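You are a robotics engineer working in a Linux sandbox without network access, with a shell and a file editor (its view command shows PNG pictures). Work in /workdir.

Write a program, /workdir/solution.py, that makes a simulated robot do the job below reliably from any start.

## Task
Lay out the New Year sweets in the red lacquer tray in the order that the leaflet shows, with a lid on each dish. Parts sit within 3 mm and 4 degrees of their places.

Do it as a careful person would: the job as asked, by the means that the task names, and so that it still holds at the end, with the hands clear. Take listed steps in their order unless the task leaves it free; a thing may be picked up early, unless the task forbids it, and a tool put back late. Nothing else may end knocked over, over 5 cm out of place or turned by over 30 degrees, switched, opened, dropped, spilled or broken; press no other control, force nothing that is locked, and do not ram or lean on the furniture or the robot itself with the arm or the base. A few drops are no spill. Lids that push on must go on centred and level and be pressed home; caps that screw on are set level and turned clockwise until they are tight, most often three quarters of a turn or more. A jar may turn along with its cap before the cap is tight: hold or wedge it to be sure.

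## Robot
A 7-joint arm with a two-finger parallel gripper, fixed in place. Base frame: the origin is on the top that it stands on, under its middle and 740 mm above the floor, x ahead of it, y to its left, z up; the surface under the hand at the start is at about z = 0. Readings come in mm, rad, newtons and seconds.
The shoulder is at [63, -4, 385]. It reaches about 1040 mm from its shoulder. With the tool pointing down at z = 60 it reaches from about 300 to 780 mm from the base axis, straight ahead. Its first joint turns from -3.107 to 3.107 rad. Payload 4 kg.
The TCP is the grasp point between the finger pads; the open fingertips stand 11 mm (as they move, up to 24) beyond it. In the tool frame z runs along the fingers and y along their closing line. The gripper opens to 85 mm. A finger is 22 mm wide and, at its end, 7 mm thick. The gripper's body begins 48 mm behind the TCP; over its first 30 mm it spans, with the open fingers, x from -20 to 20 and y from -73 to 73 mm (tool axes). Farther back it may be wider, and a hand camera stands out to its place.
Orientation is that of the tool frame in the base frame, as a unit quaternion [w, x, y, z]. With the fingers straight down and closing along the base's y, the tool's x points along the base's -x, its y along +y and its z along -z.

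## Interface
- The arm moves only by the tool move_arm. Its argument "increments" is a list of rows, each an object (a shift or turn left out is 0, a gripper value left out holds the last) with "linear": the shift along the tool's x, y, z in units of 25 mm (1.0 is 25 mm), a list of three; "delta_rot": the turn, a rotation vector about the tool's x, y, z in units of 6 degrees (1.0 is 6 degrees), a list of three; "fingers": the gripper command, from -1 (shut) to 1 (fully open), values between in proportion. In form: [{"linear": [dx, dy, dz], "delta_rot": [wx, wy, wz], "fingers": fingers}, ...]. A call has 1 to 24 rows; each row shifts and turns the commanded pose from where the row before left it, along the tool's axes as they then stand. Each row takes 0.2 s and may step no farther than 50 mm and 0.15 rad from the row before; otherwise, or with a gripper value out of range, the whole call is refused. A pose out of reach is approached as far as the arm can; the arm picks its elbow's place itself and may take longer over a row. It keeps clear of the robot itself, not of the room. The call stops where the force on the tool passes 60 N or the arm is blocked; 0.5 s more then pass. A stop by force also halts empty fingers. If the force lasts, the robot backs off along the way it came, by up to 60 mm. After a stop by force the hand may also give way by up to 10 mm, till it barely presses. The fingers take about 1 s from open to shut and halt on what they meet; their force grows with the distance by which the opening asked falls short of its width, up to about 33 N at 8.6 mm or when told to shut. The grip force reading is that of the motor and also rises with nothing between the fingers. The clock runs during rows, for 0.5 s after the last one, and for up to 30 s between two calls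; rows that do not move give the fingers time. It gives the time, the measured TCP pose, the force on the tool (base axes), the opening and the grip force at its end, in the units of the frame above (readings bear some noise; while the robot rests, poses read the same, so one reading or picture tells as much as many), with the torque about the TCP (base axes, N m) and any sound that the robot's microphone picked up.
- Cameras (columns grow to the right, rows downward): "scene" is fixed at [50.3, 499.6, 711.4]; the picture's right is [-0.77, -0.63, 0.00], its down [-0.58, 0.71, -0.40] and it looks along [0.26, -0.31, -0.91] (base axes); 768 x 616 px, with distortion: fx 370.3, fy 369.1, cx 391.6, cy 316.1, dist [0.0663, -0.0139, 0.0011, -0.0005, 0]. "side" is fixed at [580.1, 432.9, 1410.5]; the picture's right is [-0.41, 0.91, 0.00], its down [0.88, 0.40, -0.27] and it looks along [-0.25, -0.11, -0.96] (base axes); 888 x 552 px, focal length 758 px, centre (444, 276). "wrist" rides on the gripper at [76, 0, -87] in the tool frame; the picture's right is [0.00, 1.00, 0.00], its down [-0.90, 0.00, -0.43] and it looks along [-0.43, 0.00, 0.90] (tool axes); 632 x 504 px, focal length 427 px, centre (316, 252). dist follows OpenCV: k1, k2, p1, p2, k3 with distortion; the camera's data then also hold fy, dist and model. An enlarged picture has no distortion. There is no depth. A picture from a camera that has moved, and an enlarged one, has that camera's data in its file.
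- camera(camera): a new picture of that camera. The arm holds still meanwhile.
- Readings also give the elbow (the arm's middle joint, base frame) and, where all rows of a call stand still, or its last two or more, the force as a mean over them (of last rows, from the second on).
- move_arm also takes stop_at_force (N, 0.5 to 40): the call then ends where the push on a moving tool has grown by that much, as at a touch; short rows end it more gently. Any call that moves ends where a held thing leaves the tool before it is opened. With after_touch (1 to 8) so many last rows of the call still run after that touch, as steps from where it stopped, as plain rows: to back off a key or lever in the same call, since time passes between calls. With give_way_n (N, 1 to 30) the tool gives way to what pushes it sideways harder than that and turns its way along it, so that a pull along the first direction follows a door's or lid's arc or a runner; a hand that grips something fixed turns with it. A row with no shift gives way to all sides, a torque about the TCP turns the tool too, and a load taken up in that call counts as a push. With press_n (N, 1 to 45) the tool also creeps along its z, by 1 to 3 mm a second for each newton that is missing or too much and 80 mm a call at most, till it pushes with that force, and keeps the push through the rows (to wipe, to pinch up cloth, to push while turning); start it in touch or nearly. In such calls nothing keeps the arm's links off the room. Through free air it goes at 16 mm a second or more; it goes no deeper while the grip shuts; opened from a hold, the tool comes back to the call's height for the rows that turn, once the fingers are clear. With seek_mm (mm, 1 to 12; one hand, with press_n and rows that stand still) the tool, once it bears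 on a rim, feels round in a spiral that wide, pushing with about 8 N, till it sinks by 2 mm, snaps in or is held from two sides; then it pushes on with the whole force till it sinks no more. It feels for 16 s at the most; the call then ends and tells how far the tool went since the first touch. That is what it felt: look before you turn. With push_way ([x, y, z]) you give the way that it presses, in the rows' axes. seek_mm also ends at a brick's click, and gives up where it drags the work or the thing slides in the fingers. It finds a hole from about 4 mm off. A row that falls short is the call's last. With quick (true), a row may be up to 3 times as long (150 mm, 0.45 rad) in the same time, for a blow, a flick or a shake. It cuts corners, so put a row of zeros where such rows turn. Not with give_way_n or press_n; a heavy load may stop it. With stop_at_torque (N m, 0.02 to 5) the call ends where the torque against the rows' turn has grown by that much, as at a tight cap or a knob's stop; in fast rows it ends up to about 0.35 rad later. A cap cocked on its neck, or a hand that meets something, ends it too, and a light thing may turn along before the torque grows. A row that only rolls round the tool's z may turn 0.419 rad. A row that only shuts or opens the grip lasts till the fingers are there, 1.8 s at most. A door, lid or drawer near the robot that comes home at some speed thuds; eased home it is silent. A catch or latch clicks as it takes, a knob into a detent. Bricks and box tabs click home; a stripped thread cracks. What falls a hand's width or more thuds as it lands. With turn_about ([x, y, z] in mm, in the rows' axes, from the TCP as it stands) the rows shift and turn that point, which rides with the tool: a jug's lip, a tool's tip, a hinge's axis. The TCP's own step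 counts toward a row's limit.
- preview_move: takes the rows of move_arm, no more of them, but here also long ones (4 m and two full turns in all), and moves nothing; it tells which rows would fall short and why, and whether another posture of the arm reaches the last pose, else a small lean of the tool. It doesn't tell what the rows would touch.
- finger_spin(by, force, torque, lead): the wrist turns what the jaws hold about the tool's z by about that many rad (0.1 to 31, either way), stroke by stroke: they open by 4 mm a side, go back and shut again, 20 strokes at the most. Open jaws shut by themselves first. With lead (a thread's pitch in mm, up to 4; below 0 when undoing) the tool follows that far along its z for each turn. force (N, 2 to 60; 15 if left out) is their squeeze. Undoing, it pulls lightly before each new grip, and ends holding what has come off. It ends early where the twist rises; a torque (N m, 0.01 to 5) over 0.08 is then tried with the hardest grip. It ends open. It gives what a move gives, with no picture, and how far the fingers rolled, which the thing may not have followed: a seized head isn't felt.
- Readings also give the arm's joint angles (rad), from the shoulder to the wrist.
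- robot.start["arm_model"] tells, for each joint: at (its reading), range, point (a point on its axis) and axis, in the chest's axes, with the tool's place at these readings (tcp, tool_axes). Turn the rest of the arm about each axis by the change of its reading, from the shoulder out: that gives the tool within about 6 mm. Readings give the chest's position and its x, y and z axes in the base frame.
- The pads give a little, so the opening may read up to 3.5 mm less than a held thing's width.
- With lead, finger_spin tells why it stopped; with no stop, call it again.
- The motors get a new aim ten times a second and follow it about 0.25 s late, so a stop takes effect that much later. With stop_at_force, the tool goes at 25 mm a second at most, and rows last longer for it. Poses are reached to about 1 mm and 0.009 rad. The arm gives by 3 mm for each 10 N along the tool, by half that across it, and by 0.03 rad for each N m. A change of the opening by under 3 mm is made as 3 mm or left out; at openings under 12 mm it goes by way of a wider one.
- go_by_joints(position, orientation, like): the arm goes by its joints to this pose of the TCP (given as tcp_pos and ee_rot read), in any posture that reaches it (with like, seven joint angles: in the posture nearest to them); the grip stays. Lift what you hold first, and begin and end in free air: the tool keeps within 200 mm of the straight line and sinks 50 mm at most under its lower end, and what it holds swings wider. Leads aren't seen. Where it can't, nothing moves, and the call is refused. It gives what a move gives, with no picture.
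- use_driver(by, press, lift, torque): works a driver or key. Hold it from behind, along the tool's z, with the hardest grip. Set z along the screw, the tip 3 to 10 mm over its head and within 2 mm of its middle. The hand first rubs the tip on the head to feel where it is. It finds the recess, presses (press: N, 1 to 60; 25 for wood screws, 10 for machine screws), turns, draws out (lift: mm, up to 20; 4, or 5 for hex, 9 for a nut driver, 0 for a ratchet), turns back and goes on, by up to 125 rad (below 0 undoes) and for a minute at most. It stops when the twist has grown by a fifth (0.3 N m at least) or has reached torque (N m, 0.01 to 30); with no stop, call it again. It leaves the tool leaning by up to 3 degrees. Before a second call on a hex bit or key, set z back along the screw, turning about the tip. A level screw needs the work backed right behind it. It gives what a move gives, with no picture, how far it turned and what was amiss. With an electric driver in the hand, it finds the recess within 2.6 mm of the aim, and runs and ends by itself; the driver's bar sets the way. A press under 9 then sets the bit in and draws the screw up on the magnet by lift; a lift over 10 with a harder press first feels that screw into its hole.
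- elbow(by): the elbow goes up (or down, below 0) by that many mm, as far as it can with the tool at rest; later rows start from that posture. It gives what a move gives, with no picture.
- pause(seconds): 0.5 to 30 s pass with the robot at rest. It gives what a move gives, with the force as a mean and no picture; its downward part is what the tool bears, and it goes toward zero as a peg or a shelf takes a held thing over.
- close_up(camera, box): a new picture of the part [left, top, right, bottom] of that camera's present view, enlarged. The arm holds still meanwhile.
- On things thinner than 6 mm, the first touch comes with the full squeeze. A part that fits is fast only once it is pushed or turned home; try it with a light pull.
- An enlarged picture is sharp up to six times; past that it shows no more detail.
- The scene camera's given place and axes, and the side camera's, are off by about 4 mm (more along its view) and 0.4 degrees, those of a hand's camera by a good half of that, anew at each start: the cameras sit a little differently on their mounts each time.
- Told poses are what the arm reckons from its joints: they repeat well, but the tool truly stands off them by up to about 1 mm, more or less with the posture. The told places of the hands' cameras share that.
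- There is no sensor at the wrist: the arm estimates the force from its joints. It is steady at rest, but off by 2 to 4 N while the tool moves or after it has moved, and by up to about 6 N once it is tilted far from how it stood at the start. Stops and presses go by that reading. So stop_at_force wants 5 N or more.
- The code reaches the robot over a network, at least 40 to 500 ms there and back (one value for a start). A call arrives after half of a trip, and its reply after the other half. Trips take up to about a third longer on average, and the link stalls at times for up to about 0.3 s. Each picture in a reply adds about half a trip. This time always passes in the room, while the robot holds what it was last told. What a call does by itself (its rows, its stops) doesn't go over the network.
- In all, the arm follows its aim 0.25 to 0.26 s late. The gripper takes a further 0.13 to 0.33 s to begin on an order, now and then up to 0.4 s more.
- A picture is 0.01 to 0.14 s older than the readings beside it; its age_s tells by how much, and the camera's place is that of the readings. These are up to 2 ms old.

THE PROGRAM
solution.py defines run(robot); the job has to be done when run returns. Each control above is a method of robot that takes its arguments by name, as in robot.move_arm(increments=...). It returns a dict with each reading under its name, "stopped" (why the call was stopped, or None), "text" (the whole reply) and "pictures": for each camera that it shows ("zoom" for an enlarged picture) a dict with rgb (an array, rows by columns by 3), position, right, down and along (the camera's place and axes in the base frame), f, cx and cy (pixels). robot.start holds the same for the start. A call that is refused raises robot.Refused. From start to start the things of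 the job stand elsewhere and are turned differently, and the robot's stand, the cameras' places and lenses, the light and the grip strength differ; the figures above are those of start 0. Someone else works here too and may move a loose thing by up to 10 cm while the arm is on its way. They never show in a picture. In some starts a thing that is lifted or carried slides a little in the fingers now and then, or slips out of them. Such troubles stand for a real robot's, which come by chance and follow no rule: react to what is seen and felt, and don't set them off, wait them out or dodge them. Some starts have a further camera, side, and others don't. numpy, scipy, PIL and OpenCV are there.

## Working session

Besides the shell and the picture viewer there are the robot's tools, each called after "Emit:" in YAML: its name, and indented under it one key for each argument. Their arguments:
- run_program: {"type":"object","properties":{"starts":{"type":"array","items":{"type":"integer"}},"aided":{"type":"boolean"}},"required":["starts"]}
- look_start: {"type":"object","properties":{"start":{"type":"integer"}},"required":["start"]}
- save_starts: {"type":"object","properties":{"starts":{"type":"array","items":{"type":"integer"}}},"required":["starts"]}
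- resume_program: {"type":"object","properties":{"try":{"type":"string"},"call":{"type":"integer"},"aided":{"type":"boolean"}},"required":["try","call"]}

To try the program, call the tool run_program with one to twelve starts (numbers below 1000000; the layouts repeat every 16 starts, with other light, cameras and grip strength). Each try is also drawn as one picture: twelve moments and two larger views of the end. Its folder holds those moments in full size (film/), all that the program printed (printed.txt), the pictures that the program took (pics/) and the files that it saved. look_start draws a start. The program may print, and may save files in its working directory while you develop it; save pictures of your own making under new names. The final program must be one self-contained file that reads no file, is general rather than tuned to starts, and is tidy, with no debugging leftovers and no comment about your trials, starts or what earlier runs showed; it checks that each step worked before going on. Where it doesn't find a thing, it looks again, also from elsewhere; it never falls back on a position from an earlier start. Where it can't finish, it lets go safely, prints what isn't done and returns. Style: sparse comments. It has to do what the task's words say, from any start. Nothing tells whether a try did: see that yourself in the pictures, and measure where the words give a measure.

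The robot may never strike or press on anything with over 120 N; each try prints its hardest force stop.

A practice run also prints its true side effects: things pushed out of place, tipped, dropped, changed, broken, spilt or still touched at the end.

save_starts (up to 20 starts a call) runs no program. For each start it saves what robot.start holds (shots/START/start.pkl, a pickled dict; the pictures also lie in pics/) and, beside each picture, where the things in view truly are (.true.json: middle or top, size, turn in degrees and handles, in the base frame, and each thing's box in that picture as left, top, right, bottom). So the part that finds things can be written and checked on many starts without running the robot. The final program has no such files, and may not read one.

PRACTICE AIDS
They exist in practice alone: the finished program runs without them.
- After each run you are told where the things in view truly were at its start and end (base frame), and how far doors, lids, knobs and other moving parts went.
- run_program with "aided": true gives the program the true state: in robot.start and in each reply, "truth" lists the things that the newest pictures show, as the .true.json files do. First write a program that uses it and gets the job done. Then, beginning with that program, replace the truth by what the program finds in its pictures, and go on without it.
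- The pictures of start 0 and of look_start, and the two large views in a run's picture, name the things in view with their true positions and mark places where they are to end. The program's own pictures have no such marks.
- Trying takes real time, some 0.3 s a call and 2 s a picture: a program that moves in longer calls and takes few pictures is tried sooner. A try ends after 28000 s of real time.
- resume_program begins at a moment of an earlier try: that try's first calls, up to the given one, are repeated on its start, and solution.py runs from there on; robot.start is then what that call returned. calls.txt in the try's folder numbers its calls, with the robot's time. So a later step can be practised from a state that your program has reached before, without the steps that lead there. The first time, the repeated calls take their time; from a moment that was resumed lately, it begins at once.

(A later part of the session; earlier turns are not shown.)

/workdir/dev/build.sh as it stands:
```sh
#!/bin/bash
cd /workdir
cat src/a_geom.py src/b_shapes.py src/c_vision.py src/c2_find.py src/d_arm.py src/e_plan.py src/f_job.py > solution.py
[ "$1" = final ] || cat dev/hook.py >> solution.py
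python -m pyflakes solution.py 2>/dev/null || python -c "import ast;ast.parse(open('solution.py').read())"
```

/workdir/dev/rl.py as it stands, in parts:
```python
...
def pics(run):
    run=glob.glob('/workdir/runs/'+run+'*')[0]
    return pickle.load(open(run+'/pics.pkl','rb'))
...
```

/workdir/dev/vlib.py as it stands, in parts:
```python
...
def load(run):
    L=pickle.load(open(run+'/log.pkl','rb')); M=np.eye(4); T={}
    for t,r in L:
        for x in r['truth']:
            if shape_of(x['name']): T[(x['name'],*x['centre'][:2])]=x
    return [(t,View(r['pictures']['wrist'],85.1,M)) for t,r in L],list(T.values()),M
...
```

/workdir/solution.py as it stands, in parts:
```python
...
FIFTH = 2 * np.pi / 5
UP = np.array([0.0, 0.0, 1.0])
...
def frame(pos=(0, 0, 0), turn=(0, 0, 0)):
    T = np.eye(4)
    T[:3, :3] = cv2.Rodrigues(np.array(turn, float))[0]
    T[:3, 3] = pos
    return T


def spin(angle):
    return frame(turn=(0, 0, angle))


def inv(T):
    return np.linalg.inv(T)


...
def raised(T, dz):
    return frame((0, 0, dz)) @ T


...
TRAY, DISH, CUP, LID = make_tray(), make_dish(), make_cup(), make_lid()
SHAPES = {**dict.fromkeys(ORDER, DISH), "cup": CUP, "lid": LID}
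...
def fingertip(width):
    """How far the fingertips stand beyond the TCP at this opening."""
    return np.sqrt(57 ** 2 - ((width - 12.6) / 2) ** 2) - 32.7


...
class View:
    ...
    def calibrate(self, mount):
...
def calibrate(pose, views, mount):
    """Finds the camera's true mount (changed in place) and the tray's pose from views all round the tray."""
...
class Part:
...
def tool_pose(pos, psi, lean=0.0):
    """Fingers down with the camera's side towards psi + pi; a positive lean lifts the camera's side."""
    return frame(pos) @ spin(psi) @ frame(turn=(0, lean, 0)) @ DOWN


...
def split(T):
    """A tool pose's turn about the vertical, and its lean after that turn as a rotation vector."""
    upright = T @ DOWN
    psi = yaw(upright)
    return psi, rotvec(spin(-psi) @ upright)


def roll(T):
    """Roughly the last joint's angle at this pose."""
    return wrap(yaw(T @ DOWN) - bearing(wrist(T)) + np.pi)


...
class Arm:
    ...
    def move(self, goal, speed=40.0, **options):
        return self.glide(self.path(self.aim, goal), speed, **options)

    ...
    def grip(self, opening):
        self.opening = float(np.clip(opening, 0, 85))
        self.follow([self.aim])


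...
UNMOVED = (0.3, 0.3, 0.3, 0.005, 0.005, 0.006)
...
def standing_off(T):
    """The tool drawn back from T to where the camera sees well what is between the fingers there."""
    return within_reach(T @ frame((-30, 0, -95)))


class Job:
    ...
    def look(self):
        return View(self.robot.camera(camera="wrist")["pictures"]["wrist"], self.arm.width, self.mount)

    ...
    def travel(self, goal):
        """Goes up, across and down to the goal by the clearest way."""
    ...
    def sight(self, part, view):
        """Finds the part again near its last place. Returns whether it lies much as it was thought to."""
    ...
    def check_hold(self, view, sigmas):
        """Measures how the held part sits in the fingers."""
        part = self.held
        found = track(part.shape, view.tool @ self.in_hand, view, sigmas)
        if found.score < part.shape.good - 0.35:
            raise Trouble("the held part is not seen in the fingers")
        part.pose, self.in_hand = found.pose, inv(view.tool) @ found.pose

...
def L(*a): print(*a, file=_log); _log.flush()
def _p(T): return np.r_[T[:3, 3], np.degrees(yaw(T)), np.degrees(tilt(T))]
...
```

```bash
cd /workdir && sed -n '236,520p' runs/009_start34/log.txt | grep -v "^    [a-z]* \[" | grep -v "^  fit" | awk '/TROUBLE/{print prev; print; next} /^PLAN|^SET/{print} {prev=$0}' | cut -c1-220 | head -70; sed -n 50,58p runs/009_start34/log.txt | cut -c1-250; cat runs/009_start34/printed.txt | tail -30
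```

```text
    mv n3 t833 [255.8 549.8 131.2] miss [-0.1  0.6  0.3] [-0.4  0.1 -0. ] F [ 0.  0. -1.] w 45.1 q [ 0.2 -0.2 -1.1] stopped in row 3: the held thing left the tool; the commanded pose is now the measured one
TROUBLE it slipped out of the fingers
PLAN green [256.94 548.68   7.72 -91.22   1.91] -> green lean 0.0 margins 135 150 roll 1.9 -2.7 crowd [0.] [1.2]
SET green [ 0.28 -0.55  0.   -0.44  0.  ] t 952.8 cpu 1451
PLAN yellow [364.96 464.77   6.63  90.9    0.38] -> yellow lean 0.0 margins 173 193 roll 2.2 1.5 crowd [0.7] [1.3]
SET yellow [ 0.41 -0.89  0.   -0.29  0.  ] t 995.9 cpu 1495
PLAN blue [390.69 556.27   5.27 -85.8    1.68] -> blue lean 0.0 margins 74 158 roll 2.2 -0.5 crowd [64.2] [1.4]
    mv n1 t1013 [390.4 557.6  49.3] miss [0.  0.8 1.2] [-0.  -0.1 -0. ] F [0. 2. 2.] w 60.8 q [-0.1  0.1  2.1] 
TROUBLE the fingers did not close on the part
PLAN blue [390.45 553.86   8.11 -85.04   0.24] -> blue lean 0.0 margins 83 157 roll -0.9 2.6 crowd [64.2] [1.3]
    mv n1 t1105 [390.1 555.6  49.8] miss [0.2 0.3 1.2] [0.3 0.  0. ] F [0. 0. 2.] w 60.8 q [ 0.1 -0.1 -0.9] 
TROUBLE the fingers did not close on the part
PLAN blue [389.94 551.72   7.3  -84.74   0.44] -> blue lean 0.0 margins 83 157 roll 2.2 -0.5 crowd [64.2] [1.3]
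    mv n1 t1200 [389.6 552.5  49. ] miss [ 0.  -0.2  0.1] [-0.   0.1  0.2] F [-1. -0.  0.] w 60.8 q [-0.2  0.2  2.1] 
TROUBLE the fingers did not close on the part
PLAN blue [389.99 549.7    7.28 -84.64   0.39] -> blue lean -0.25 margins 129 231 roll 2.1 -0.4 crowd [64.] [2.7]
    mv n1 t1292 [385.5 550.6  50.5] miss [0.4 0.5 1.9] [ 0.1 -0.2  0.3] F [-1.  2.  3.] w 61.2 q [-0.4  0.8  1.6] 
TROUBLE the fingers did not close on the part
PLAN blue [390.52 547.51   7.57 -84.96   0.45] -> blue lean 0.0 margins 86 157 roll -0.9 2.6 crowd [64.2] [1.4]
    mv n1 t1384 [389.7 549.2  49.3] miss [-0.1 -0.   0.2] [ 0.1 -0.1 -0.1] F [1. 1. 1.] w 60.8 q [ 0.2 -0.2 -0.8] 
TROUBLE the fingers did not close on the part
PLAN blue [390.94 546.25   6.87 -84.47   0.33] -> blue lean 0.25 margins 36 90 roll 2.3 -0.6 crowd [64.7] [2.9]
    mv n1 t1481 [395.4 547.   50.4] miss [ 0.6 -0.6  1.8] [ 0.2 -0.1 -0. ] F [0. 1. 5.] w 60.8 q [-0.3  0.1  2.2] 
TROUBLE the fingers did not close on the part
PLAN blue [390.78 543.43   7.59 -83.59   0.46] -> blue lean -0.25 margins 36 90 roll -0.8 2.5 crowd [65.] [3.]
    mv n1 t1575 [395.2 545.5  50.3] miss [ 1.  -0.1  1.7] [ 0.3 -0.2 -0.1] F [-1.  1.  3.] w 60.8 q [ 0.  -0.2 -0.7] 
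TROUBLE the fingers did not close on the part
PLAN blue [391.84 541.91   7.02 -83.21   0.56] -> blue lean 0.25 margins 137 231 roll -1.0 2.7 crowd [64.7] [2.7]
    mv n1 t1670 [386.  543.   50.7] miss [0.1 0.3 1.7] [ 0.1 -0.1  0.3] F [-1.  2.  1.] w 61.2 q [ 0.2  0.1 -1.1] 
TROUBLE the fingers did not close on the part
PLAN cup [193.18 434.41   2.84  -0.03  15.25] -> cup lean -0.05 margins 184 141 roll 1.6 -0.7 crowd [0.] [2.4]
SET cup [-0.15 -0.14  0.   -0.    0.  ] t 1775.0 cpu 2582
PLAN lid [386.33  75.37   5.94 117.26  10.9 ] -> lid on white lean 0.0 margins 108 83 roll -1.5 -0.8 crowd [0.] [0.]
    mv n1 t132 [389.5 693.6  46.8] miss [-0.1  0.4  0.6] [ 0.1 -0.1 -0.1] F [-1.  2. -0.] w 57.1 q [ 0.3  0.1 -0.9] 
    mv n5 t134 [389.2 693.9  76.7] miss [-0.3  0.4  0. ] [ 0.2  0.1 -0. ] F [-2.  1. -2.] w 57.1 q [ 0.3  0.1 -0.9] 
  fit pic24 dish [397.37 691.62  35.86 -66.47   8.99] score 0.99 share 0.75 d [-0.3 -0.1 -0.2] [-0.  -0.1  0.2] err [ 0.82  0.24 -0.35 -0.47 -1.01]
    mv n3 t135 [389.4 693.4 152. ] miss [ 0.1 -0.4 -1. ] [-0.   0.1 -0.1] F [-1.  0. -1.] w 57.1 q [ 0.3  0.1 -0.9] 
    mv n17 t136 [377.  557.4 154.9] miss [124.2 337.7   1.9] [-5.3  3.6 27.4] F [-1.  0. -2.] w 45.1 q [ 0.4  0.1 -1. ] stopped in row 5: the held thing left the tool; the commanded pose is now the measured one heard: thud
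TROUBLE it slipped out of the fingers
    mv n1 t137 [377.  557.4 154.9] miss [0. 0. 0.] [ 0.  0. -0.] F [-0. -1. -1.] w 45.1 q [ 0.4  0.1 -1. ] 
    mv n1 t138 [377.  557.5 154.9] miss [0.  0.1 0. ] [ 0.  0. -0.] F [-0. -1. -1.] w 55.2 q [ 0.4  0.1 -1. ] 
    mv n8 t141 [377. 557. 215.] miss [ 0.  -0.5  0.1] [ 0. -0.  0.] F [-1.  1. -2.] w 55.2 q [ 0.4  0.1 -1. ] 
Trying again: it slipped out of the fingers
Trying again: the fingers did not get down round the part
Trying again: the fingers did not get down round the part
Trying again: the fingers did not get down round the part
Trying again: the fingers did not get down round the part
Trying again: the fingers did not get down round the part
Trying again: the fingers did not get down round the part
Trying again: the fingers did not get down round the part
Trying again: it slipped out of the fingers
Trying again: the fingers did not close on the part
Trying again: the fingers did not close on the part
Trying again: the fingers did not close on the part
Trying again: the fingers did not close on the part
Trying again: the fingers did not close on the part
Trying again: the fingers did not close on the part
Trying again: the fingers did not close on the part
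Trying again: the fingers did not close on the part
Not done: orange dish, blue dish, lid on orange dish, lid on blue dish
```

```bash
cd /workdir && cat dev/rl.py; cd dev && python rl.py ../runs/009_start35 632 56 57 59 59r 2>&1 | tail -3; ls /workdir/runs/009_start34 /workdir/runs/009_start34/film
```

```text
from vlib import *
SH={s.name:s for s in (TRAY,DISH,CUP,LID)}
def pics(run):
    run=glob.glob('/workdir/runs/'+run+'*')[0]
    return pickle.load(open(run+'/pics.pkl','rb'))
def view(p):
    T=p['told']
    return View(dict(rgb=cv2.imdecode(p['jpg'],1),f=p['f'],cx=p['centre'][0]+.5,cy=p['centre'][1]+.5,right=T[:3,0],down=T[:3,1],along=T[:3,2],position=T[:3,3]),p['width'],p['mount'])
def show(p,raw=False):
    v=view(p); im=v.rgb[:,:,::-1].copy()
    if not raw:
        for (n,T,g,s),col in zip(p['fits'],[(255,0,0),(0,0,255),(255,0,255),(255,255,0)]*3): im=draw(v,[(SH[n],T)],im,col)
    return im
if __name__=='__main__':
    P=pics(sys.argv[1]); ids=sys.argv[3:]
    ims=[]
    for i in ids:
        im=show(P[int(i.rstrip('r'))],i.endswith('r')); cv2.putText(im,i,(5,20),0,.7,(0,0,255),2); ims.append(im)
    cols=min(3,len(ids)); mont(ims,'/workdir/dev/v.png',cols,int(sys.argv[2]) or None)
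/workdir/runs/009_start34:
calls.txt
film
film.png
log.txt
pics
pics.pkl
printed.txt
solution.py

/workdir/runs/009_start34/film:
00_0s.png
01_39s.png
02_98s.png
03_138s.png
04_238s.png
05_329s.png
06_552s.png
07_731s.png
08_1013s.png
09_1459s.png
10_1648s.png
11_1907s.png
```

```bash
cd /workdir/dev && python rl.py 009_start35 632 56 57 59r 2>&1 | tail -3
```

```text
(no output)
```

View /workdir/dev/v.png

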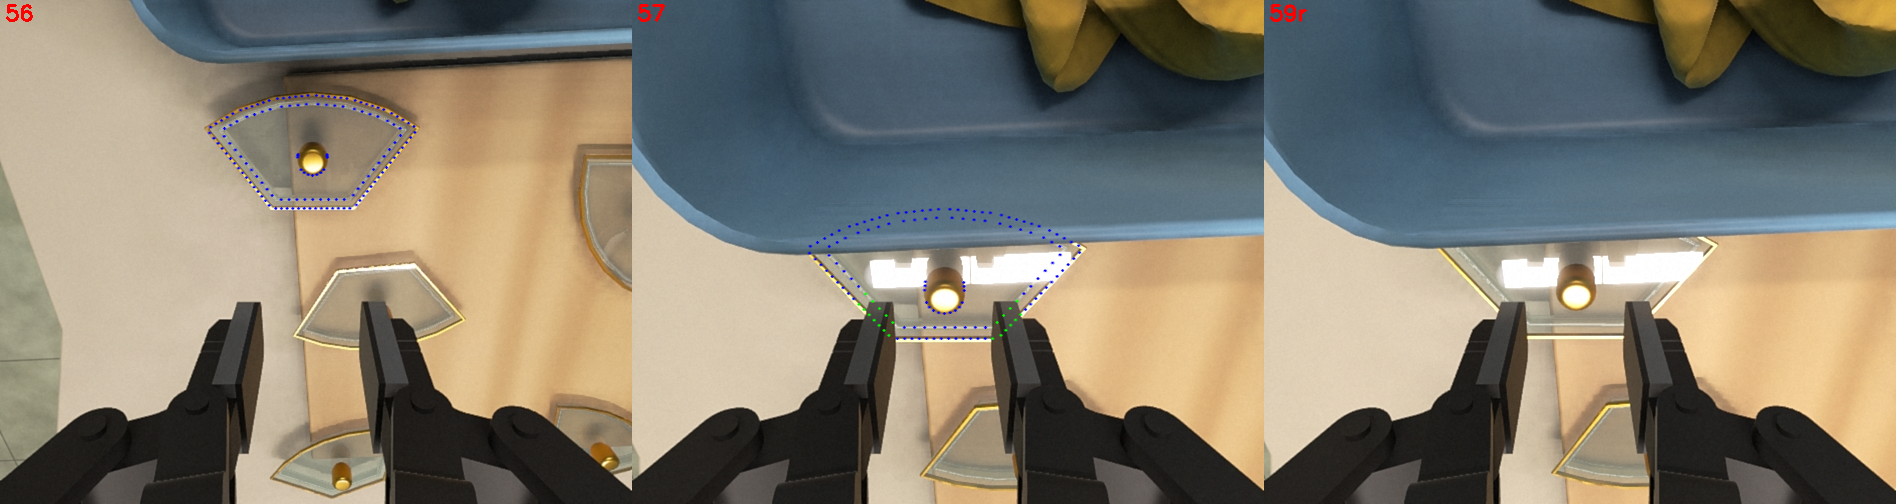

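```bash
cd /workdir/dev && cat > moved.py <<'E'
import sys,glob,pickle,numpy as np
for run in sys.argv[1:]:
  for r in sorted(glob.glob('/workdir/runs/'+run+'*')):
    try: P=pickle.load(open(r+'/pics.pkl','rb'))
    except Exception: continue
    last={}; handled=set()
    for i,p in enumerate(P):
        for x in p['truth'] or []:
            n=x['name']; c=np.array(x['centre'])
            if n in last and np.linalg.norm(c-last[n][0])>4 and abs(c[2]-last[n][0][2])<9 and not p['held']:
                print(r[-12:],'pic',last[n][1],'->',i,n,last[n][0],c,last[n][2],x['yaw'])
            last[n]=(c,i,x['yaw'])
E
python moved.py 007 008 009 | head -40; python - <<'E'
import pickle
P=pickle.load(open('/workdir/runs/009_start34/pics.pkl','rb'))
for x in P[16]['truth']: print(x)
E
python rl.py 009_start34 632 17r 23r 39r 144r 145r 20r
```

```text
/008_start16 pic 0 -> 0 clear petal lid [420.  78.  20.] [401. -39.  20.] -50.0 99.0
/008_start16 pic 0 -> 0 clear petal lid [401. -39.  20.] [ 358. -134.   20.] 99.0 -92.0
/008_start16 pic 0 -> 0 clear petal lid [ 358. -134.   20.] [217.  41.  20.] -92.0 -102.0
/008_start16 pic 0 -> 0 clear petal lid [217.  41.  20.] [231. -75.  20.] -102.0 55.0
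/008_start16 pic 0 -> 1 clear petal lid [231. -75.  20.] [420.  78.  20.] 55.0 -50.0
/008_start16 pic 1 -> 1 clear petal lid [420.  78.  20.] [401. -39.  20.] -50.0 99.0
/008_start16 pic 1 -> 1 clear petal lid [401. -39.  20.] [ 358. -134.   20.] 99.0 -92.0
/008_start16 pic 1 -> 1 clear petal lid [ 358. -134.   20.] [217.  41.  20.] -92.0 -102.0
/008_start16 pic 1 -> 1 clear petal lid [217.  41.  20.] [231. -75.  20.] -102.0 55.0
/008_start16 pic 1 -> 2 clear petal lid [231. -75.  20.] [420.  78.  20.] 55.0 -50.0
/008_start16 pic 2 -> 2 clear petal lid [420.  78.  20.] [401. -39.  20.] -50.0 99.0
/008_start16 pic 2 -> 2 clear petal lid [401. -39.  20.] [ 358. -134.   20.] 99.0 -92.0
/008_start16 pic 2 -> 2 clear petal lid [ 358. -134.   20.] [217.  41.  20.] -92.0 -102.0
/008_start16 pic 2 -> 2 clear petal lid [217.  41.  20.] [231. -75.  20.] -102.0 55.0
/008_start16 pic 2 -> 3 clear petal lid [231. -75.  20.] [420.  78.  20.] 55.0 -50.0
/008_start16 pic 3 -> 3 clear petal lid [420.  78.  20.] [401. -39.  20.] -50.0 99.0
/008_start16 pic 3 -> 3 clear petal lid [401. -39.  20.] [ 358. -134.   20.] 99.0 -92.0
/008_start16 pic 3 -> 3 clear petal lid [ 358. -134.   20.] [217.  41.  20.] -92.0 -102.0
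/008_start16 pic 3 -> 3 clear petal lid [217.  41.  20.] [231. -75.  20.] -102.0 55.0
/008_start16 pic 3 -> 4 clear petal lid [231. -75.  20.] [420.  78.  20.] 55.0 -50.0
/008_start16 pic 4 -> 4 clear petal lid [420.  78.  20.] [401. -39.  20.] -50.0 99.0
/008_start16 pic 4 -> 4 clear petal lid [401. -39.  20.] [ 358. -134.   20.] 99.0 -92.0
/008_start16 pic 4 -> 4 clear petal lid [ 358. -134.   20.] [217.  41.  20.] -92.0 -102.0
/008_start16 pic 4 -> 4 clear petal lid [217.  41.  20.] [231. -75.  20.] -102.0 55.0
/008_start16 pic 4 -> 5 clear petal lid [231. -75.  20.] [420.  78.  20.] 55.0 -50.0
/008_start16 pic 5 -> 5 clear petal lid [420.  78.  20.] [401. -39.  20.] -50.0 99.0
/008_start16 pic 5 -> 5 clear petal lid [401. -39.  20.] [ 358. -134.   20.] 99.0 -92.0
/008_start16 pic 5 -> 5 clear petal lid [ 358. -134.   20.] [217.  41.  20.] -92.0 -102.0
/008_start16 pic 5 -> 5 clear petal lid [217.  41.  20.] [231. -75.  20.] -102.0 55.0
/008_start16 pic 5 -> 6 clear petal lid [231. -75.  20.] [420.  78.  20.] 55.0 -50.0
/008_start16 pic 6 -> 6 clear petal lid [420.  78.  20.] [401. -39.  20.] -50.0 99.0
/008_start16 pic 6 -> 6 clear petal lid [401. -39.  20.] [ 358. -134.   20.] 99.0 -92.0
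/008_start16 pic 6 -> 6 clear petal lid [ 358. -134.   20.] [217.  41.  20.] -92.0 -102.0
/008_start16 pic 6 -> 6 clear petal lid [217.  41.  20.] [231. -75.  20.] -102.0 55.0
/008_start16 pic 6 -> 7 clear petal lid [231. -75.  20.] [420.  78.  20.] 55.0 -50.0
/008_start16 pic 7 -> 7 clear petal lid [420.  78.  20.] [401. -39.  20.] -50.0 99.0
/008_start16 pic 7 -> 7 clear petal lid [401. -39.  20.] [ 358. -134.   20.] 99.0 -92.0
/008_start16 pic 7 -> 7 clear petal lid [ 358. -134.   20.] [217.  41.  20.] -92.0 -102.0
/008_start16 pic 7 -> 7 clear petal lid [217.  41.  20.] [231. -75.  20.] -102.0 55.0
{'name': 'red lacquer tray', 'centre': [331.0, 265.0, 10.0], 'size': [198.0, 198.0, 20.0], 'yaw': -85.0, 'tilt': 0, 'foot_top_z': [0.0, 20.0]}
{'name': 'white sweet dish', 'centre': [239.0, 658.0, 25.0], 'size': [57.0, 103.0, 34.0], 'yaw': 125.0, 'tilt': 0, 'foot_top_z': [8.0, 42.0]}
{'name': 'clear petal lid', 'centre': [386.0, 79.0, 17.0], 'size': [57.0, 103.0, 23.0], 'yaw': 118.0, 'tilt': 12, 'foot_top_z': [-4.0, 39.0]}
{'name': 'orange sweet dish', 'centre': [397.0, 693.0, 23.0], 'size': [57.0, 103.0, 34.0], 'yaw': -66.0, 'tilt': 10, 'foot_top_z': [-2.0, 48.0]}
{'name': 'clear petal lid', 'centre': [389.0, -62.0, 20.0], 'size': [57.0, 103.0, 23.0], 'yaw': -90.0, 'tilt': 0, 'foot_top_z': [8.0, 31.0]}
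{'name': 'green sweet dish', 'centre': [255.0, 550.0, 25.0], 'size': [57.0, 103.0, 34.0], 'yaw': -90.0, 'tilt': 0, 'foot_top_z': [8.0, 42.0]}
{'name': 'clear petal lid', 'centre': [389.0, -150.0, 20.0], 'size': [57.0, 103.0, 23.0], 'yaw': -90.0, 'tilt': 0, 'foot_top_z': [8.0, 31.0]}
{'name': 'yellow sweet dish', 'centre': [363.0, 466.0, 25.0], 'size': [57.0, 103.0, 34.0], 'yaw': 91.0, 'tilt': 0, 'foot_top_z': [8.0, 42.0]}
{'name': 'clear petal lid', 'centre': [231.0, 61.0, 20.0], 'size': [57.0, 103.0, 23.0], 'yaw': -107.0, 'tilt': 0, 'foot_top_z': [8.0, 31.0]}
{'name': 'blue sweet dish', 'centre': [389.0, 550.0, 25.0], 'size': [57.0, 103.0, 34.0], 'yaw': -90.0, 'tilt': 0, 'foot_top_z': [8.0, 42.0]}
{'name': 'clear petal lid', 'centre': [269.0, -116.0, 20.0], 'size': [57.0, 103.0, 23.0], 'yaw': -94.0, 'tilt': 0, 'foot_top_z': [8.0, 31.0]}
{'name': 'gold lotus seed cup', 'centre': [185.0, 435.0, 37.0], 'size': [56.0, 56.0, 62.0], 'yaw': 49.0, 'tilt': 15, 'foot_top_z': [-3.0, 77.0]}
{'name': 'sweet dish board', 'centre': [322.0, 550.0, 4.0], 'size': [260.0, 250.0, 8.0], 'yaw': -90.0, 'tilt': 0, 'foot_top_z': [0.0, 8.0]}
{'name': 'sweet tray leaflet', 'centre': [570.0, 401.0, 133.0], 'size': [420.0, 193.0, 265.0], 'yaw': -90.0, 'tilt': 0, 'foot_top_z': [0.0, 265.0]}Traceback (most recent call last):
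  File "/workdir/dev/moved.py", line 12, in <module>
    last[n]=(c,i,x['yaw'])
                 ~^^^^^^^
KeyError: 'yaw'
```

View /workdir/dev/v.png

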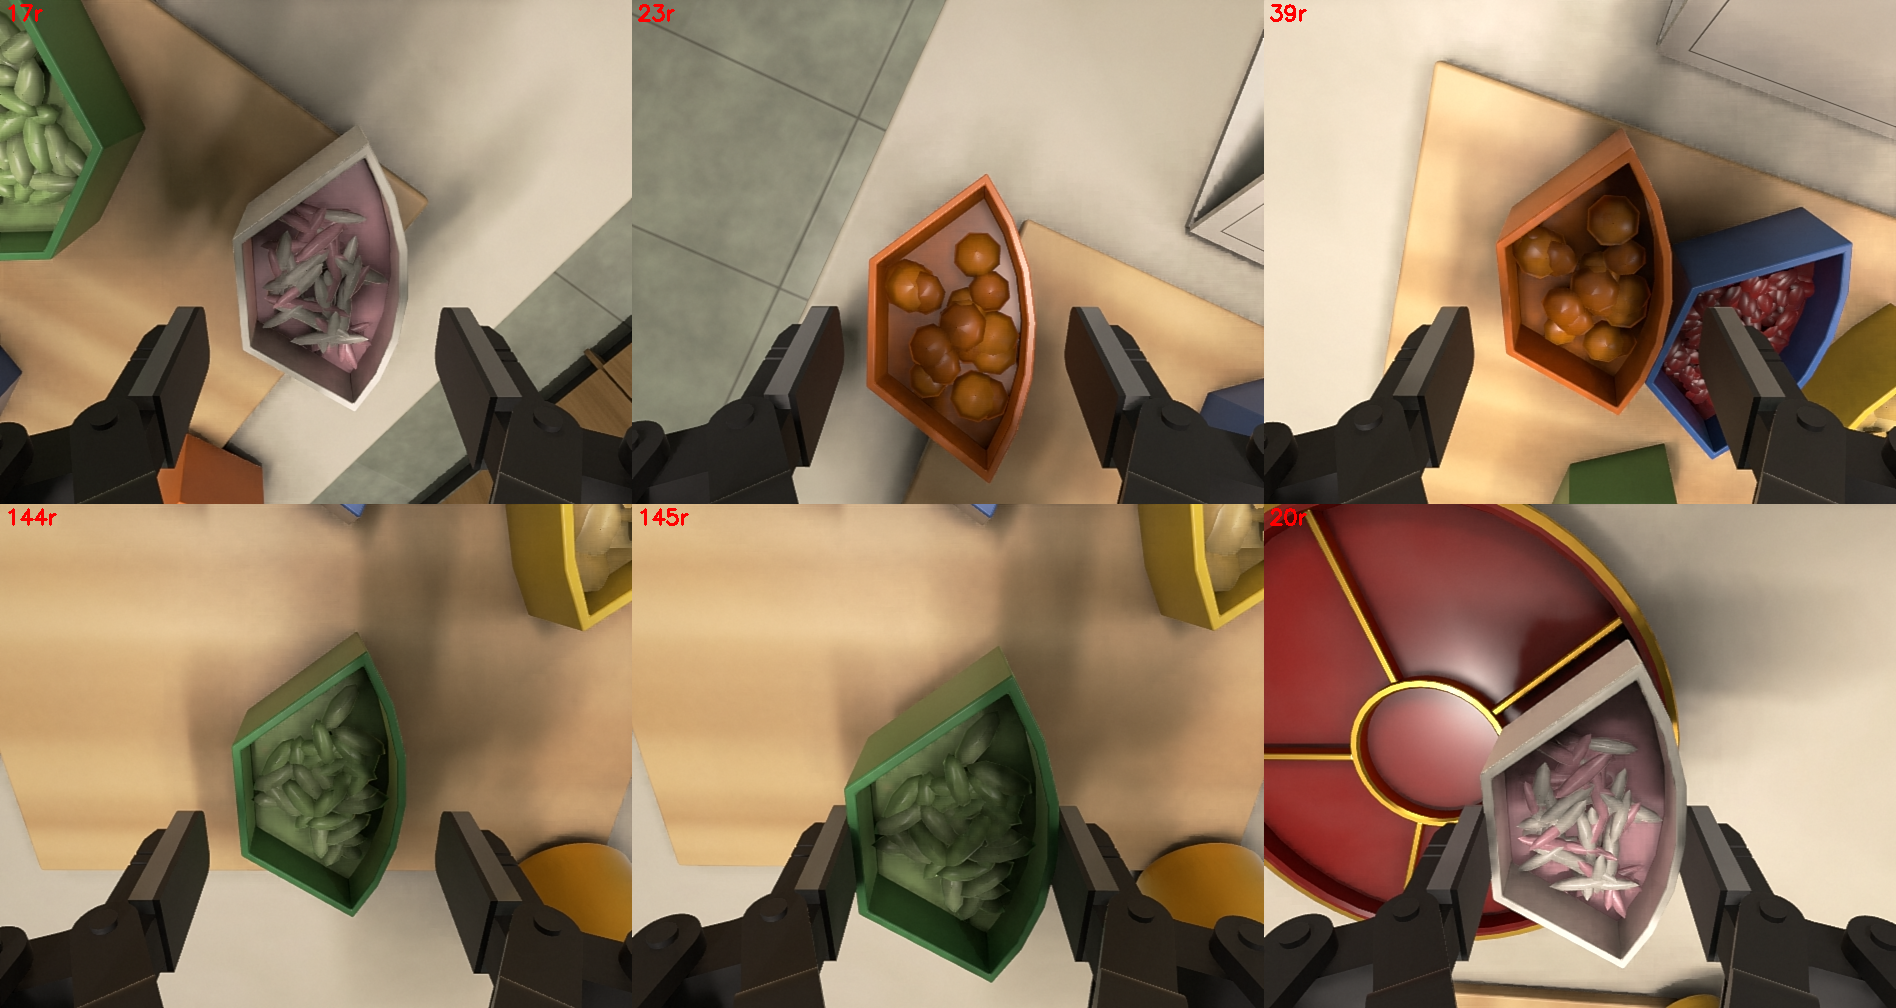

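```bash
cd /workdir/dev && cat > moved.py <<'E'
import sys,glob,pickle,numpy as np
for run in sys.argv[1:]:
  for r in sorted(glob.glob('/workdir/runs/'+run+'*')):
    try: P=pickle.load(open(r+'/pics.pkl','rb'))
    except Exception: continue
    seen={}; out=[]
    for i,p in enumerate(P):
        for x in p['truth'] or []:
            n=x['name']; c=np.array(x['centre']); L=seen.setdefault(n,[])
            if L and all(np.linalg.norm(c-d)>4 for d in L) and c[2]<(24 if 'lid' in n else 39 if 'cup' in n else 26) and i>13:
                out.append(f"pic{i} {n} {c} from {min(L,key=lambda d:np.linalg.norm(c-d))}")
            L.append(c)
    print(r[-12:],'; '.join(out[:6]))
E
python moved.py 007 008 009 | cut -c1-700
cat > exp1.py <<'E'

def from_truth(job):
    for x in job.robot.start['truth']:
        n = x['name']
        if 'lacquer' in n: job.tray = frame(np.array(x['centre']) * (1, 1, 0)) @ spin(np.radians(x['yaw']) + np.pi / 2 + FIFTH / 2)
        name = n.split()[0] if n.endswith('sweet dish') else 'cup' if 'cup' in n else 'lid' if 'petal lid' in n else None
        if name: job.loose.append(Part(name, SHAPES[name], frame(np.array(x['centre']) - UP * SHAPES[name].height / 2) @ spin(np.radians(x['yaw']))))
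    job.lost = False
def exp(job):
    arm = job.arm; from_truth(job); job.calibrate()
    for k, part in enumerate([p for p in job.loose if p.shape is DISH]):
        psi = min((-np.pi / 2, np.pi / 2), key=lambda a: abs(roll(part.pose @ tool_pose((0, 0, 0), a))))
        arm.opening = 16
        H = lambda x, z, w: tool_pose((x, 0, z), psi) @ frame(-fingertip(w) * UP)
        job.travel(standing_off(part.pose @ H(0, 21, 16)))
        job.sight(part, job.look()); L('DISH', part.name, _p(part.pose))
        x = (-27.0, 26.8)[k % 2]
        arm.move(part.pose @ H(x, 44, 16), 10, stop_at_force=7)
        arm.move(part.pose @ H(x, 10, 16), 2, stop_at_force=5)
        L('  tip height', (inv(part.pose) @ arm.pose @ frame(fingertip(arm.width) * UP))[:3, 3])
        arm.move(part.pose @ H(x, 26, 3), 4); job.look()
        arm.grip(0); L('  width', arm.width)
        job.held = part; job.in_hand = inv(arm.pose) @ part.pose
        arm.move(raised(arm.aim, 30), 10)
        job.check_hold(job.look(), (2, 2, 2, 0.05, 0.05, 0.04))
        for _ in range(2):
            arm.move(frame((60, 0, 30)) @ arm.aim, 32); arm.move(frame((-60, 0, -30)) @ arm.aim, 32)
        job.check_hold(job.look(), UNMOVED)
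        arm.move(raised(arm.aim, -40), 3, stop_at_force=7)
        job.held = None; arm.grip(16); arm.move(raised(arm.aim, 40), 10)
Job.run = exp
E
./build.sh; cat exp1.py >> ../solution.py
```

```text
/008_start16 
/009_start31 
/009_start33 
/009_start34 pic25 orange sweet dish [394. 609.  25.] from [397. 693.  23.]
/009_start35 
```

Emit:
run_program:
  starts: [0]
  aided: true

```text
start 0: the program ran to its end; ended at 168 s after 95 calls; force stops 0; side effects: none; picture: runs/010_start0/film.png
truly, at the start (base frame, mm): red lacquer tray middle [307.0, 270.0, 10.0], turned -97.0 degrees; white sweet dish middle [194.0, 659.0, 25.0], turned 179.0 degrees; clear petal lid middle [420.0, 78.0, 20.0], turned -50.0 degrees; orange sweet dish middle [319.0, 676.0, 25.0], turned 109.0 degrees; clear petal lid middle [401.0, -39.0, 20.0], turned 99.0 degrees; green sweet dish middle [241.0, 545.0, 25.0], turned -82.0 degrees; clear petal lid middle [358.0, -134.0, 20.0], turned -92.0 degrees; yellow sweet dish middle [353.0, 444.0, 25.0], turned -76.0 degrees; clear petal lid middle [217.0, 41.0, 20.0], turned -102.0 degrees; blue sweet dish middle [374.0, 564.0, 25.0], turned -82.0 degrees; clear petal lid middle [231.0, -75.0, 20.0], turned 55.0 degrees; gold lotus seed cup middle [253.0, 458.0, 39.0], turned -82.0 degrees; sweet tray leaflet middle [564.0, 427.0, 133.0], turned -90.0 degrees; sweet dish board middle [307.0, 555.0, 4.0], turned -82.0 degrees
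truly, at the end (base frame, mm): red lacquer tray middle [307.0, 270.0, 10.0], turned -97.0 degrees; white sweet dish middle [194.0, 659.0, 25.0], turned 179.0 degrees; clear petal lid middle [420.0, 78.0, 20.0], turned -50.0 degrees; orange sweet dish middle [312.0, 666.0, 25.0], turned 100.0 degrees; clear petal lid middle [401.0, -39.0, 20.0], turned 99.0 degrees; green sweet dish middle [241.0, 547.0, 25.0], turned -82.0 degrees; clear petal lid middle [358.0, -134.0, 20.0], turned -92.0 degrees; yellow sweet dish middle [353.0, 444.0, 25.0], turned -75.0 degrees; clear petal lid middle [217.0, 41.0, 20.0], turned -102.0 degrees; blue sweet dish middle [375.0, 564.0, 25.0], turned -82.0 degrees; clear petal lid middle [231.0, -75.0, 20.0], turned 55.0 degrees; gold lotus seed cup middle [253.0, 458.0, 39.0], turned -82.0 degrees; sweet dish board middle [307.0, 555.0, 4.0], turned -82.0 degrees; sweet tray leaflet middle [564.0, 427.0, 133.0], turned -90.0 degrees
```

```bash
cd /workdir && cut -c1-190 runs/010_start0/log.txt | sed -n '8,200p' | grep -v "mv n[3-9] .*F \[.[0-2]\. .[0-2]\. .[0-2]\.\]" | head -90; cd dev; python rl.py 010 500 4r 5r 6r 8r 9r 10r
```

```text
    mv n18 t24 [221.4 659.3  54.7] miss [ 0.4  0.3 12.5] [-0.  0. -0.] F [ 2.  2. -0.] w 15.6 q [ 0.3 -0.4  0.4] stopped in row 15: the force on the tool changed by as much as was asked; the
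  tip height [-27.42  -0.28  22.46]
    mv n2 t26 [220.3 658.7  57.9] miss [-0.7 -0.3 -0.2] [ 0.1 -0.1 -0. ] F [3. 1. 1.] w 15.6 q [ 0.3 -0.4  0.4] 
    mv n1 t28 [220.4 658.6  57.5] miss [-0.  -0.2 -0.4] [-0.  -0.1 -0. ] F [3. 2. 1.] w 2.9 q [ 0.3 -0.4  0.4] 
  width 2.9
    mv n5 t29 [220.9 658.6  88.3] miss [ 0.5 -0.   0.7] [ 0.1  0.  -0. ] F [ 1.  1. -3.] w 2.9 q [ 0.3 -0.4  0.4] 
  fit pic5 dish [193.88 659.7   38.41 179.42   0.27] score 1.00 share 0.69 d [-0.5 -0.3  0.2] [ 0.1 -0.2 -0.1] err [-0.18  0.63  0.41  0.42  0.27]
  fit pic6 dish [193.78 659.88  38.71 179.42   0.26] score 0.99 share 0.69 d [ 0.  0. -0.] [-0.  0. -0.] err [-0.28  0.82  0.71  0.42  0.26]
    mv n15 t40 [221.2 659.4  57.7] miss [0.5 0.5 9.3] [ 0. -0. -0.] F [0. 1. 0.] w 2.9 q [ 0.3 -0.3  0.4] stopped in row 15: the force on the tool changed by as much as was asked; the comman
    mv n1 t42 [221.2 659.4  57.7] miss [0. 0. 0.] [-0.1 -0.1 -0. ] F [ 0.  1. -0.] w 16.0 q [ 0.3 -0.3  0.4] 
    mv n6 t44 [221.  658.8  97.6] miss [-0.2 -0.6 -0.1] [0. 0. 0.] F [0. 1. 1.] w 16.0 q [ 0.3 -0.3  0.4] 
    mv n2 t45 [220.3 659.  134.4] miss [-0.7  0.1  0.1] [0. 0. 0.] F [2. 0. 1.] w 16.0 q [ 0.3 -0.3  0.4] 
    mv n10 t48 [291.1 666.4 147.6] miss [ 0.5  0.2 -0.7] [-0.2  0.2  0. ] F [ 2.  1. -0.] w 16.0 q [ 0.5 -0.5 -0.8] 
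  fit pic7 dish [319.33 676.68   8.59 109.06   0.  ] score 0.99 share 1.00 d [0.3 0.7 0.6] [ 0.  -0.   0.1] err [0.33 0.68 0.59 0.06 0.  ]
DISH orange [319.33 676.68   8.59 109.06   0.  ]
    mv n9 t52 [305.2 686.1  77.1] miss [ 0.1 -0.5  0.2] [-0.   0.2  0.1] F [1. 2. 0.] w 16.0 q [ 0.5 -0.5 -0.8] 
    mv n19 t55 [305.5 688.1  66.2] miss [ 0.7  2.2 23.3] [0.5 0.1 0.2] F [2. 2. 0.] w 16.0 q [ 0.5 -0.5 -0.8] stopped in row 11: the force on the tool changed by as much as was asked; the co
  tip height [15.5   9.31 33.33]
    mv n4 t56 [304.7 688.6  65.6] miss [-0.3  2.2  6.9] [ 0.2 -0.1 -0.2] F [1. 4. 7.] w 16.3 q [ 0.5 -0.5 -0.8] 
    mv n1 t59 [303.9 688.3  66.2] miss [-0.9  0.1  2. ] [ 0.  -0.1  0. ] F [0. 3. 9.] w 0.0 q [ 0.5 -0.5 -0.8] 
  width 0.0
  fit pic9 dish [325.   671.55  16.   109.88   4.38] score 0.83 share 0.72 d [ 5.6 -0.9 -5. ] [ 3.4 -3.3  0.8] err [3.02 5.7  7.95 0.88 4.38]
    mv n4 t67 [294.1 663.4  78.4] miss [-1.   0.1 -0.4] [ 0.  -0.1 -0. ] F [3. 1. 0.] w 0.0 q [ 0.5 -0.5 -0.8] 
  fit pic10 dish [322.08 667.22   9.8  109.3    2.34] score 0.98 share 0.77 d [ 7.  16.2 -6.7] [-1.   1.9 -0.6] err [0.66 1.67 1.79 0.3  2.34]
    mv n15 t71 [294.6 663.6  54.2] miss [ 0.3  0.2 15.7] [-0.  0. -0.] F [ 3. -0.  1.] w 0.0 q [ 0.5 -0.5 -0.7] stopped in row 12: the force on the tool changed by as much as was asked; the 
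    mv n1 t73 [294.8 663.8  54.6] miss [0.2 0.2 0.4] [-0. -0.  0.] F [4. 0. 1.] w 16.0 q [ 0.5 -0.5 -0.7] 
    mv n6 t75 [295.1 663.5  94.3] miss [ 0.3 -0.3 -0.2] [0.  0.  0.1] F [2. 1. 1.] w 16.0 q [ 0.5 -0.5 -0.7] 
    mv n2 t76 [294.8 663.  114.2] miss [-0.2 -0.6 -0.1] [-0. -0. -0.] F [ 3.  1. -0.] w 16.0 q [ 0.5 -0.5 -0.7] 
  fit pic11 dish [241.04 545.78   8.65 -81.92   0.  ] score 1.00 share 1.00 d [0.  0.8 0.7] [ 0.  -0.   0.1] err [0.04 0.78 0.65 0.08 0.  ]
DISH green [241.04 545.78   8.65 -81.92   0.  ]
    mv n10 t82 [238.  572.5  76.6] miss [ 0.8 -0.  -0.3] [ 0.1  0.4 -0.2] F [2. 1. 0.] w 16.0 q [ 0.5 -0.6 -0.8] 
    mv n18 t86 [238.1 572.1  54.4] miss [ 0.9 -0.4 11.5] [-0.3 -0.  -0.2] F [2. 1. 0.] w 16.0 q [ 0.5 -0.6 -0.8] stopped in row 15: the force on the tool changed by as much as was asked; the
  tip height [-26.32   0.77  21.47]
    mv n1 t90 [237.4 573.   58.2] miss [ 0.   0.  -0.5] [ 0.1 -0.1  0.1] F [ 2.  1. -1.] w 2.9 q [ 0.5 -0.6 -0.8] 
  width 2.9
  fit pic13 dish [241.19 547.19  38.97 -81.93   0.3 ] score 0.91 share 0.69 d [ 0.1  0.7 -0.4] [-0.3 -0.1 -0.1] err [ 0.14  1.27 -0.03  0.07  0.3 ]
    mv n4 t93 [297.6 572.6 118.4] miss [ 0.2 -0.8 -0.8] [0.2 0.1 0. ] F [ 3. -0. -1.] w 2.9 q [ 0.5 -0.5 -0.7] 
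  fit pic14 dish [240.82 546.94  38.39 -81.93   0.29] score 0.99 share 0.56 d [ 0.  0. -0.] [-0. -0.  0.] err [-0.22  1.02  0.39  0.07  0.29]
    mv n15 t102 [237.2 573.2  58.2] miss [0.1 0.6 9.6] [-0. -0.  0.] F [1. 1. 0.] w 2.9 q [ 0.5 -0.6 -0.8] stopped in row 14: the force on the tool changed by as much as was asked; the comma
    mv n1 t103 [237.2 573.3  58.2] miss [0.  0.1 0. ] [ 0. -0. -0.] F [0. 1. 0.] w 16.0 q [ 0.5 -0.6 -0.8] 
    mv n2 t106 [236.9 572.5 134.6] miss [ 0.2 -0.4  0.3] [ 0. -0. -0.] F [ 3.  4. -1.] w 16.0 q [ 0.5 -0.5 -0.8] 
    mv n5 t108 [324.  436.1 147.3] miss [ 0.1 -0.6 -1. ] [ 0.3  0.  -0.2] F [2. 0. 1.] w 16.0 q [ 0.5 -0.5 -0.4] 
  fit pic15 dish [352.89 444.44   7.12 -75.96   0.  ] score 1.00 share 1.00 d [-0.1  0.4 -0.9] [ 0. -0.  0.] err [-0.11  0.44 -0.88  0.04  0.  ]
DISH yellow [352.89 444.44   7.12 -75.96   0.  ]
    mv n10 t113 [359.3 419.4  74.8] miss [-0.1  1.  -0.6] [-0.3 -0.2 -0.1] F [2. 2. 0.] w 16.0 q [ 0.4 -0.5 -0.3] 
    mv n18 t116 [359.4 419.1  54.7] miss [ 0.   0.7 13.3] [-0.2 -0.1 -0.1] F [1. 1. 1.] w 16.0 q [ 0.4 -0.5 -0.3] stopped in row 13: the force on the tool changed by as much as was asked; th
  tip height [26.26  0.21 23.3 ]
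    mv n2 t117 [359.7 418.1  56.8] miss [ 0.3 -0.3 -0.4] [0.2 0.1 0.3] F [ 2.  2. -1.] w 16.0 q [ 0.4 -0.5 -0.3] 
    mv n1 t119 [359.7 418.2  56.7] miss [ 0.1  0.  -0.2] [0.1 0.1 0.2] F [ 2.  2. -1.] w 4.0 q [ 0.4 -0.5 -0.3] 
  width 4.0
  fit pic17 dish [352.93 444.69  37.5  -75.92   0.  ] score 0.93 share 0.60 d [ 0.2 -0.1  0.4] [ 0.1 -0.  -0. ] err [-0.11  0.7  -0.5  -0.92  0.  ]
    mv n4 t126 [419.8 418.  117.2] miss [ 0.7 -0.2  0.2] [-0.1  0.   0. ] F [0. 2. 1.] w 4.0 q [ 0.4 -0.5 -0.3] 
  fit pic18 dish [352.09 444.72  38.03 -75.9    0.  ] score 0.93 share 0.60 d [ 0. -0.  0.] [ 0.  0. -0.] err [-0.95  0.72 -0.97 -0.9   0.  ]
    mv n15 t132 [359.4 418.5  56.8] miss [0.5 0.3 9.6] [0. 0. 0.] F [3. 0. 2.] w 4.0 q [ 0.4 -0.5 -0.3] stopped in row 13: the force on the tool changed by as much as was asked; the commande
    mv n1 t133 [359.4 418.5  56.7] miss [ 0.   0.  -0.1] [0. 0. 0.] F [2. 0. 1.] w 16.0 q [ 0.4 -0.5 -0.3] 
    mv n2 t136 [359.2 417.9 133.6] miss [-0.2 -0.8 -0.7] [-0.   0.   0.1] F [ 2.  2. -2.] w 16.0 q [ 0.4 -0.4 -0.3] 
    mv n5 t138 [344.1 560.5 148.3] miss [-0.2  0.7  0. ] [-0.4  0.1 -0.3] F [1. 2. 0.] w 16.0 q [ 0.5 -0.5 -0.7] 
  fit pic19 dish [373.49 564.9    8.13 -81.93   0.  ] score 0.99 share 1.00 d [-0.5  0.9  0.1] [ 0.  -0.   0.1] err [-0.51  0.9   0.13  0.07  0.  ]
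DISH blue [373.49 564.9    8.13 -81.93   0.  ]
    mv n10 t143 [369.9 591.4  76.3] miss [ 0.2 -0.2 -0.1] [ 0.  -0.3  0.1] F [ 2.  2. -0.] w 16.0 q [ 0.5 -0.5 -0.7] 
    mv n18 t147 [370.2 592.   54.7] miss [ 0.5  0.4 12.3] [-0.1 -0.4  0.1] F [ 2. -0. -0.] w 16.0 q [ 0.4 -0.5 -0.7] stopped in row 15: the force on the tool changed by as much as was asked;
  tip height [-27.24   0.69  22.29]
    mv n2 t148 [369.7 591.7  58.9] miss [0.  0.1 0.7] [0.1 0.5 0.1] F [ 1. -0. -1.] w 16.0 q [ 0.4 -0.5 -0.7] 
    mv n1 t150 [369.6 591.7  58.2] miss [-0.1  0.  -0.6] [0.  0.3 0. ] F [ 2. -1. -0.] w 2.9 q [ 0.4 -0.5 -0.7] 
  width 2.9
    mv n5 t151 [369.5 591.2  88.5] miss [-0.1 -0.5  0.2] [0.  0.2 0. ] F [ 4.  0. -1.] w 2.9 q [ 0.4 -0.5 -0.7] 
  fit pic21 dish [373.58 565.29  38.1  -82.05   0.02] score 0.91 share 0.69 d [ 0.3  0.3 -0. ] [-0.1  0.  -0.1] err [-0.46  0.32  0.1  -0.05  0.02]
    mv n4 t159 [430.1 591.9 118.2] miss [-0.   0.8  0.7] [-0.  -0.1  0. ] F [1. 1. 1.] w 2.9 q [ 0.4 -0.4 -0.7] 
  fit pic22 dish [374.9  564.58  37.39 -82.02   0.06] score 0.91 share 0.69 d [ 0.  0. -0.] [-0.  0.  0.] err [-0.14  0.61  0.39 -0.02  0.06]
    mv n15 t165 [370.7 591.8  58.1] miss [ 0.7  0.7 10.2] [-0.  0.  0.] F [0. 0. 1.] w 2.9 q [ 0.4 -0.5 -0.7] stopped in row 14: the force on the tool changed by as much as was asked; the co
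    mv n1 t166 [369.8 591.   58.1] miss [-0.9 -0.8  0. ] [0. 0. 0.] F [1. 1. 0.] w 16.0 q [ 0.4 -0.5 -0.7] 
    mv n6 t168 [370.5 591.2  98.5] miss [0.5 0.  0.4] [ 0.1 -0.1 -0. ] F [2. 2. 1.] w 16.0 q [ 0.4 -0.5 -0.7] 
```

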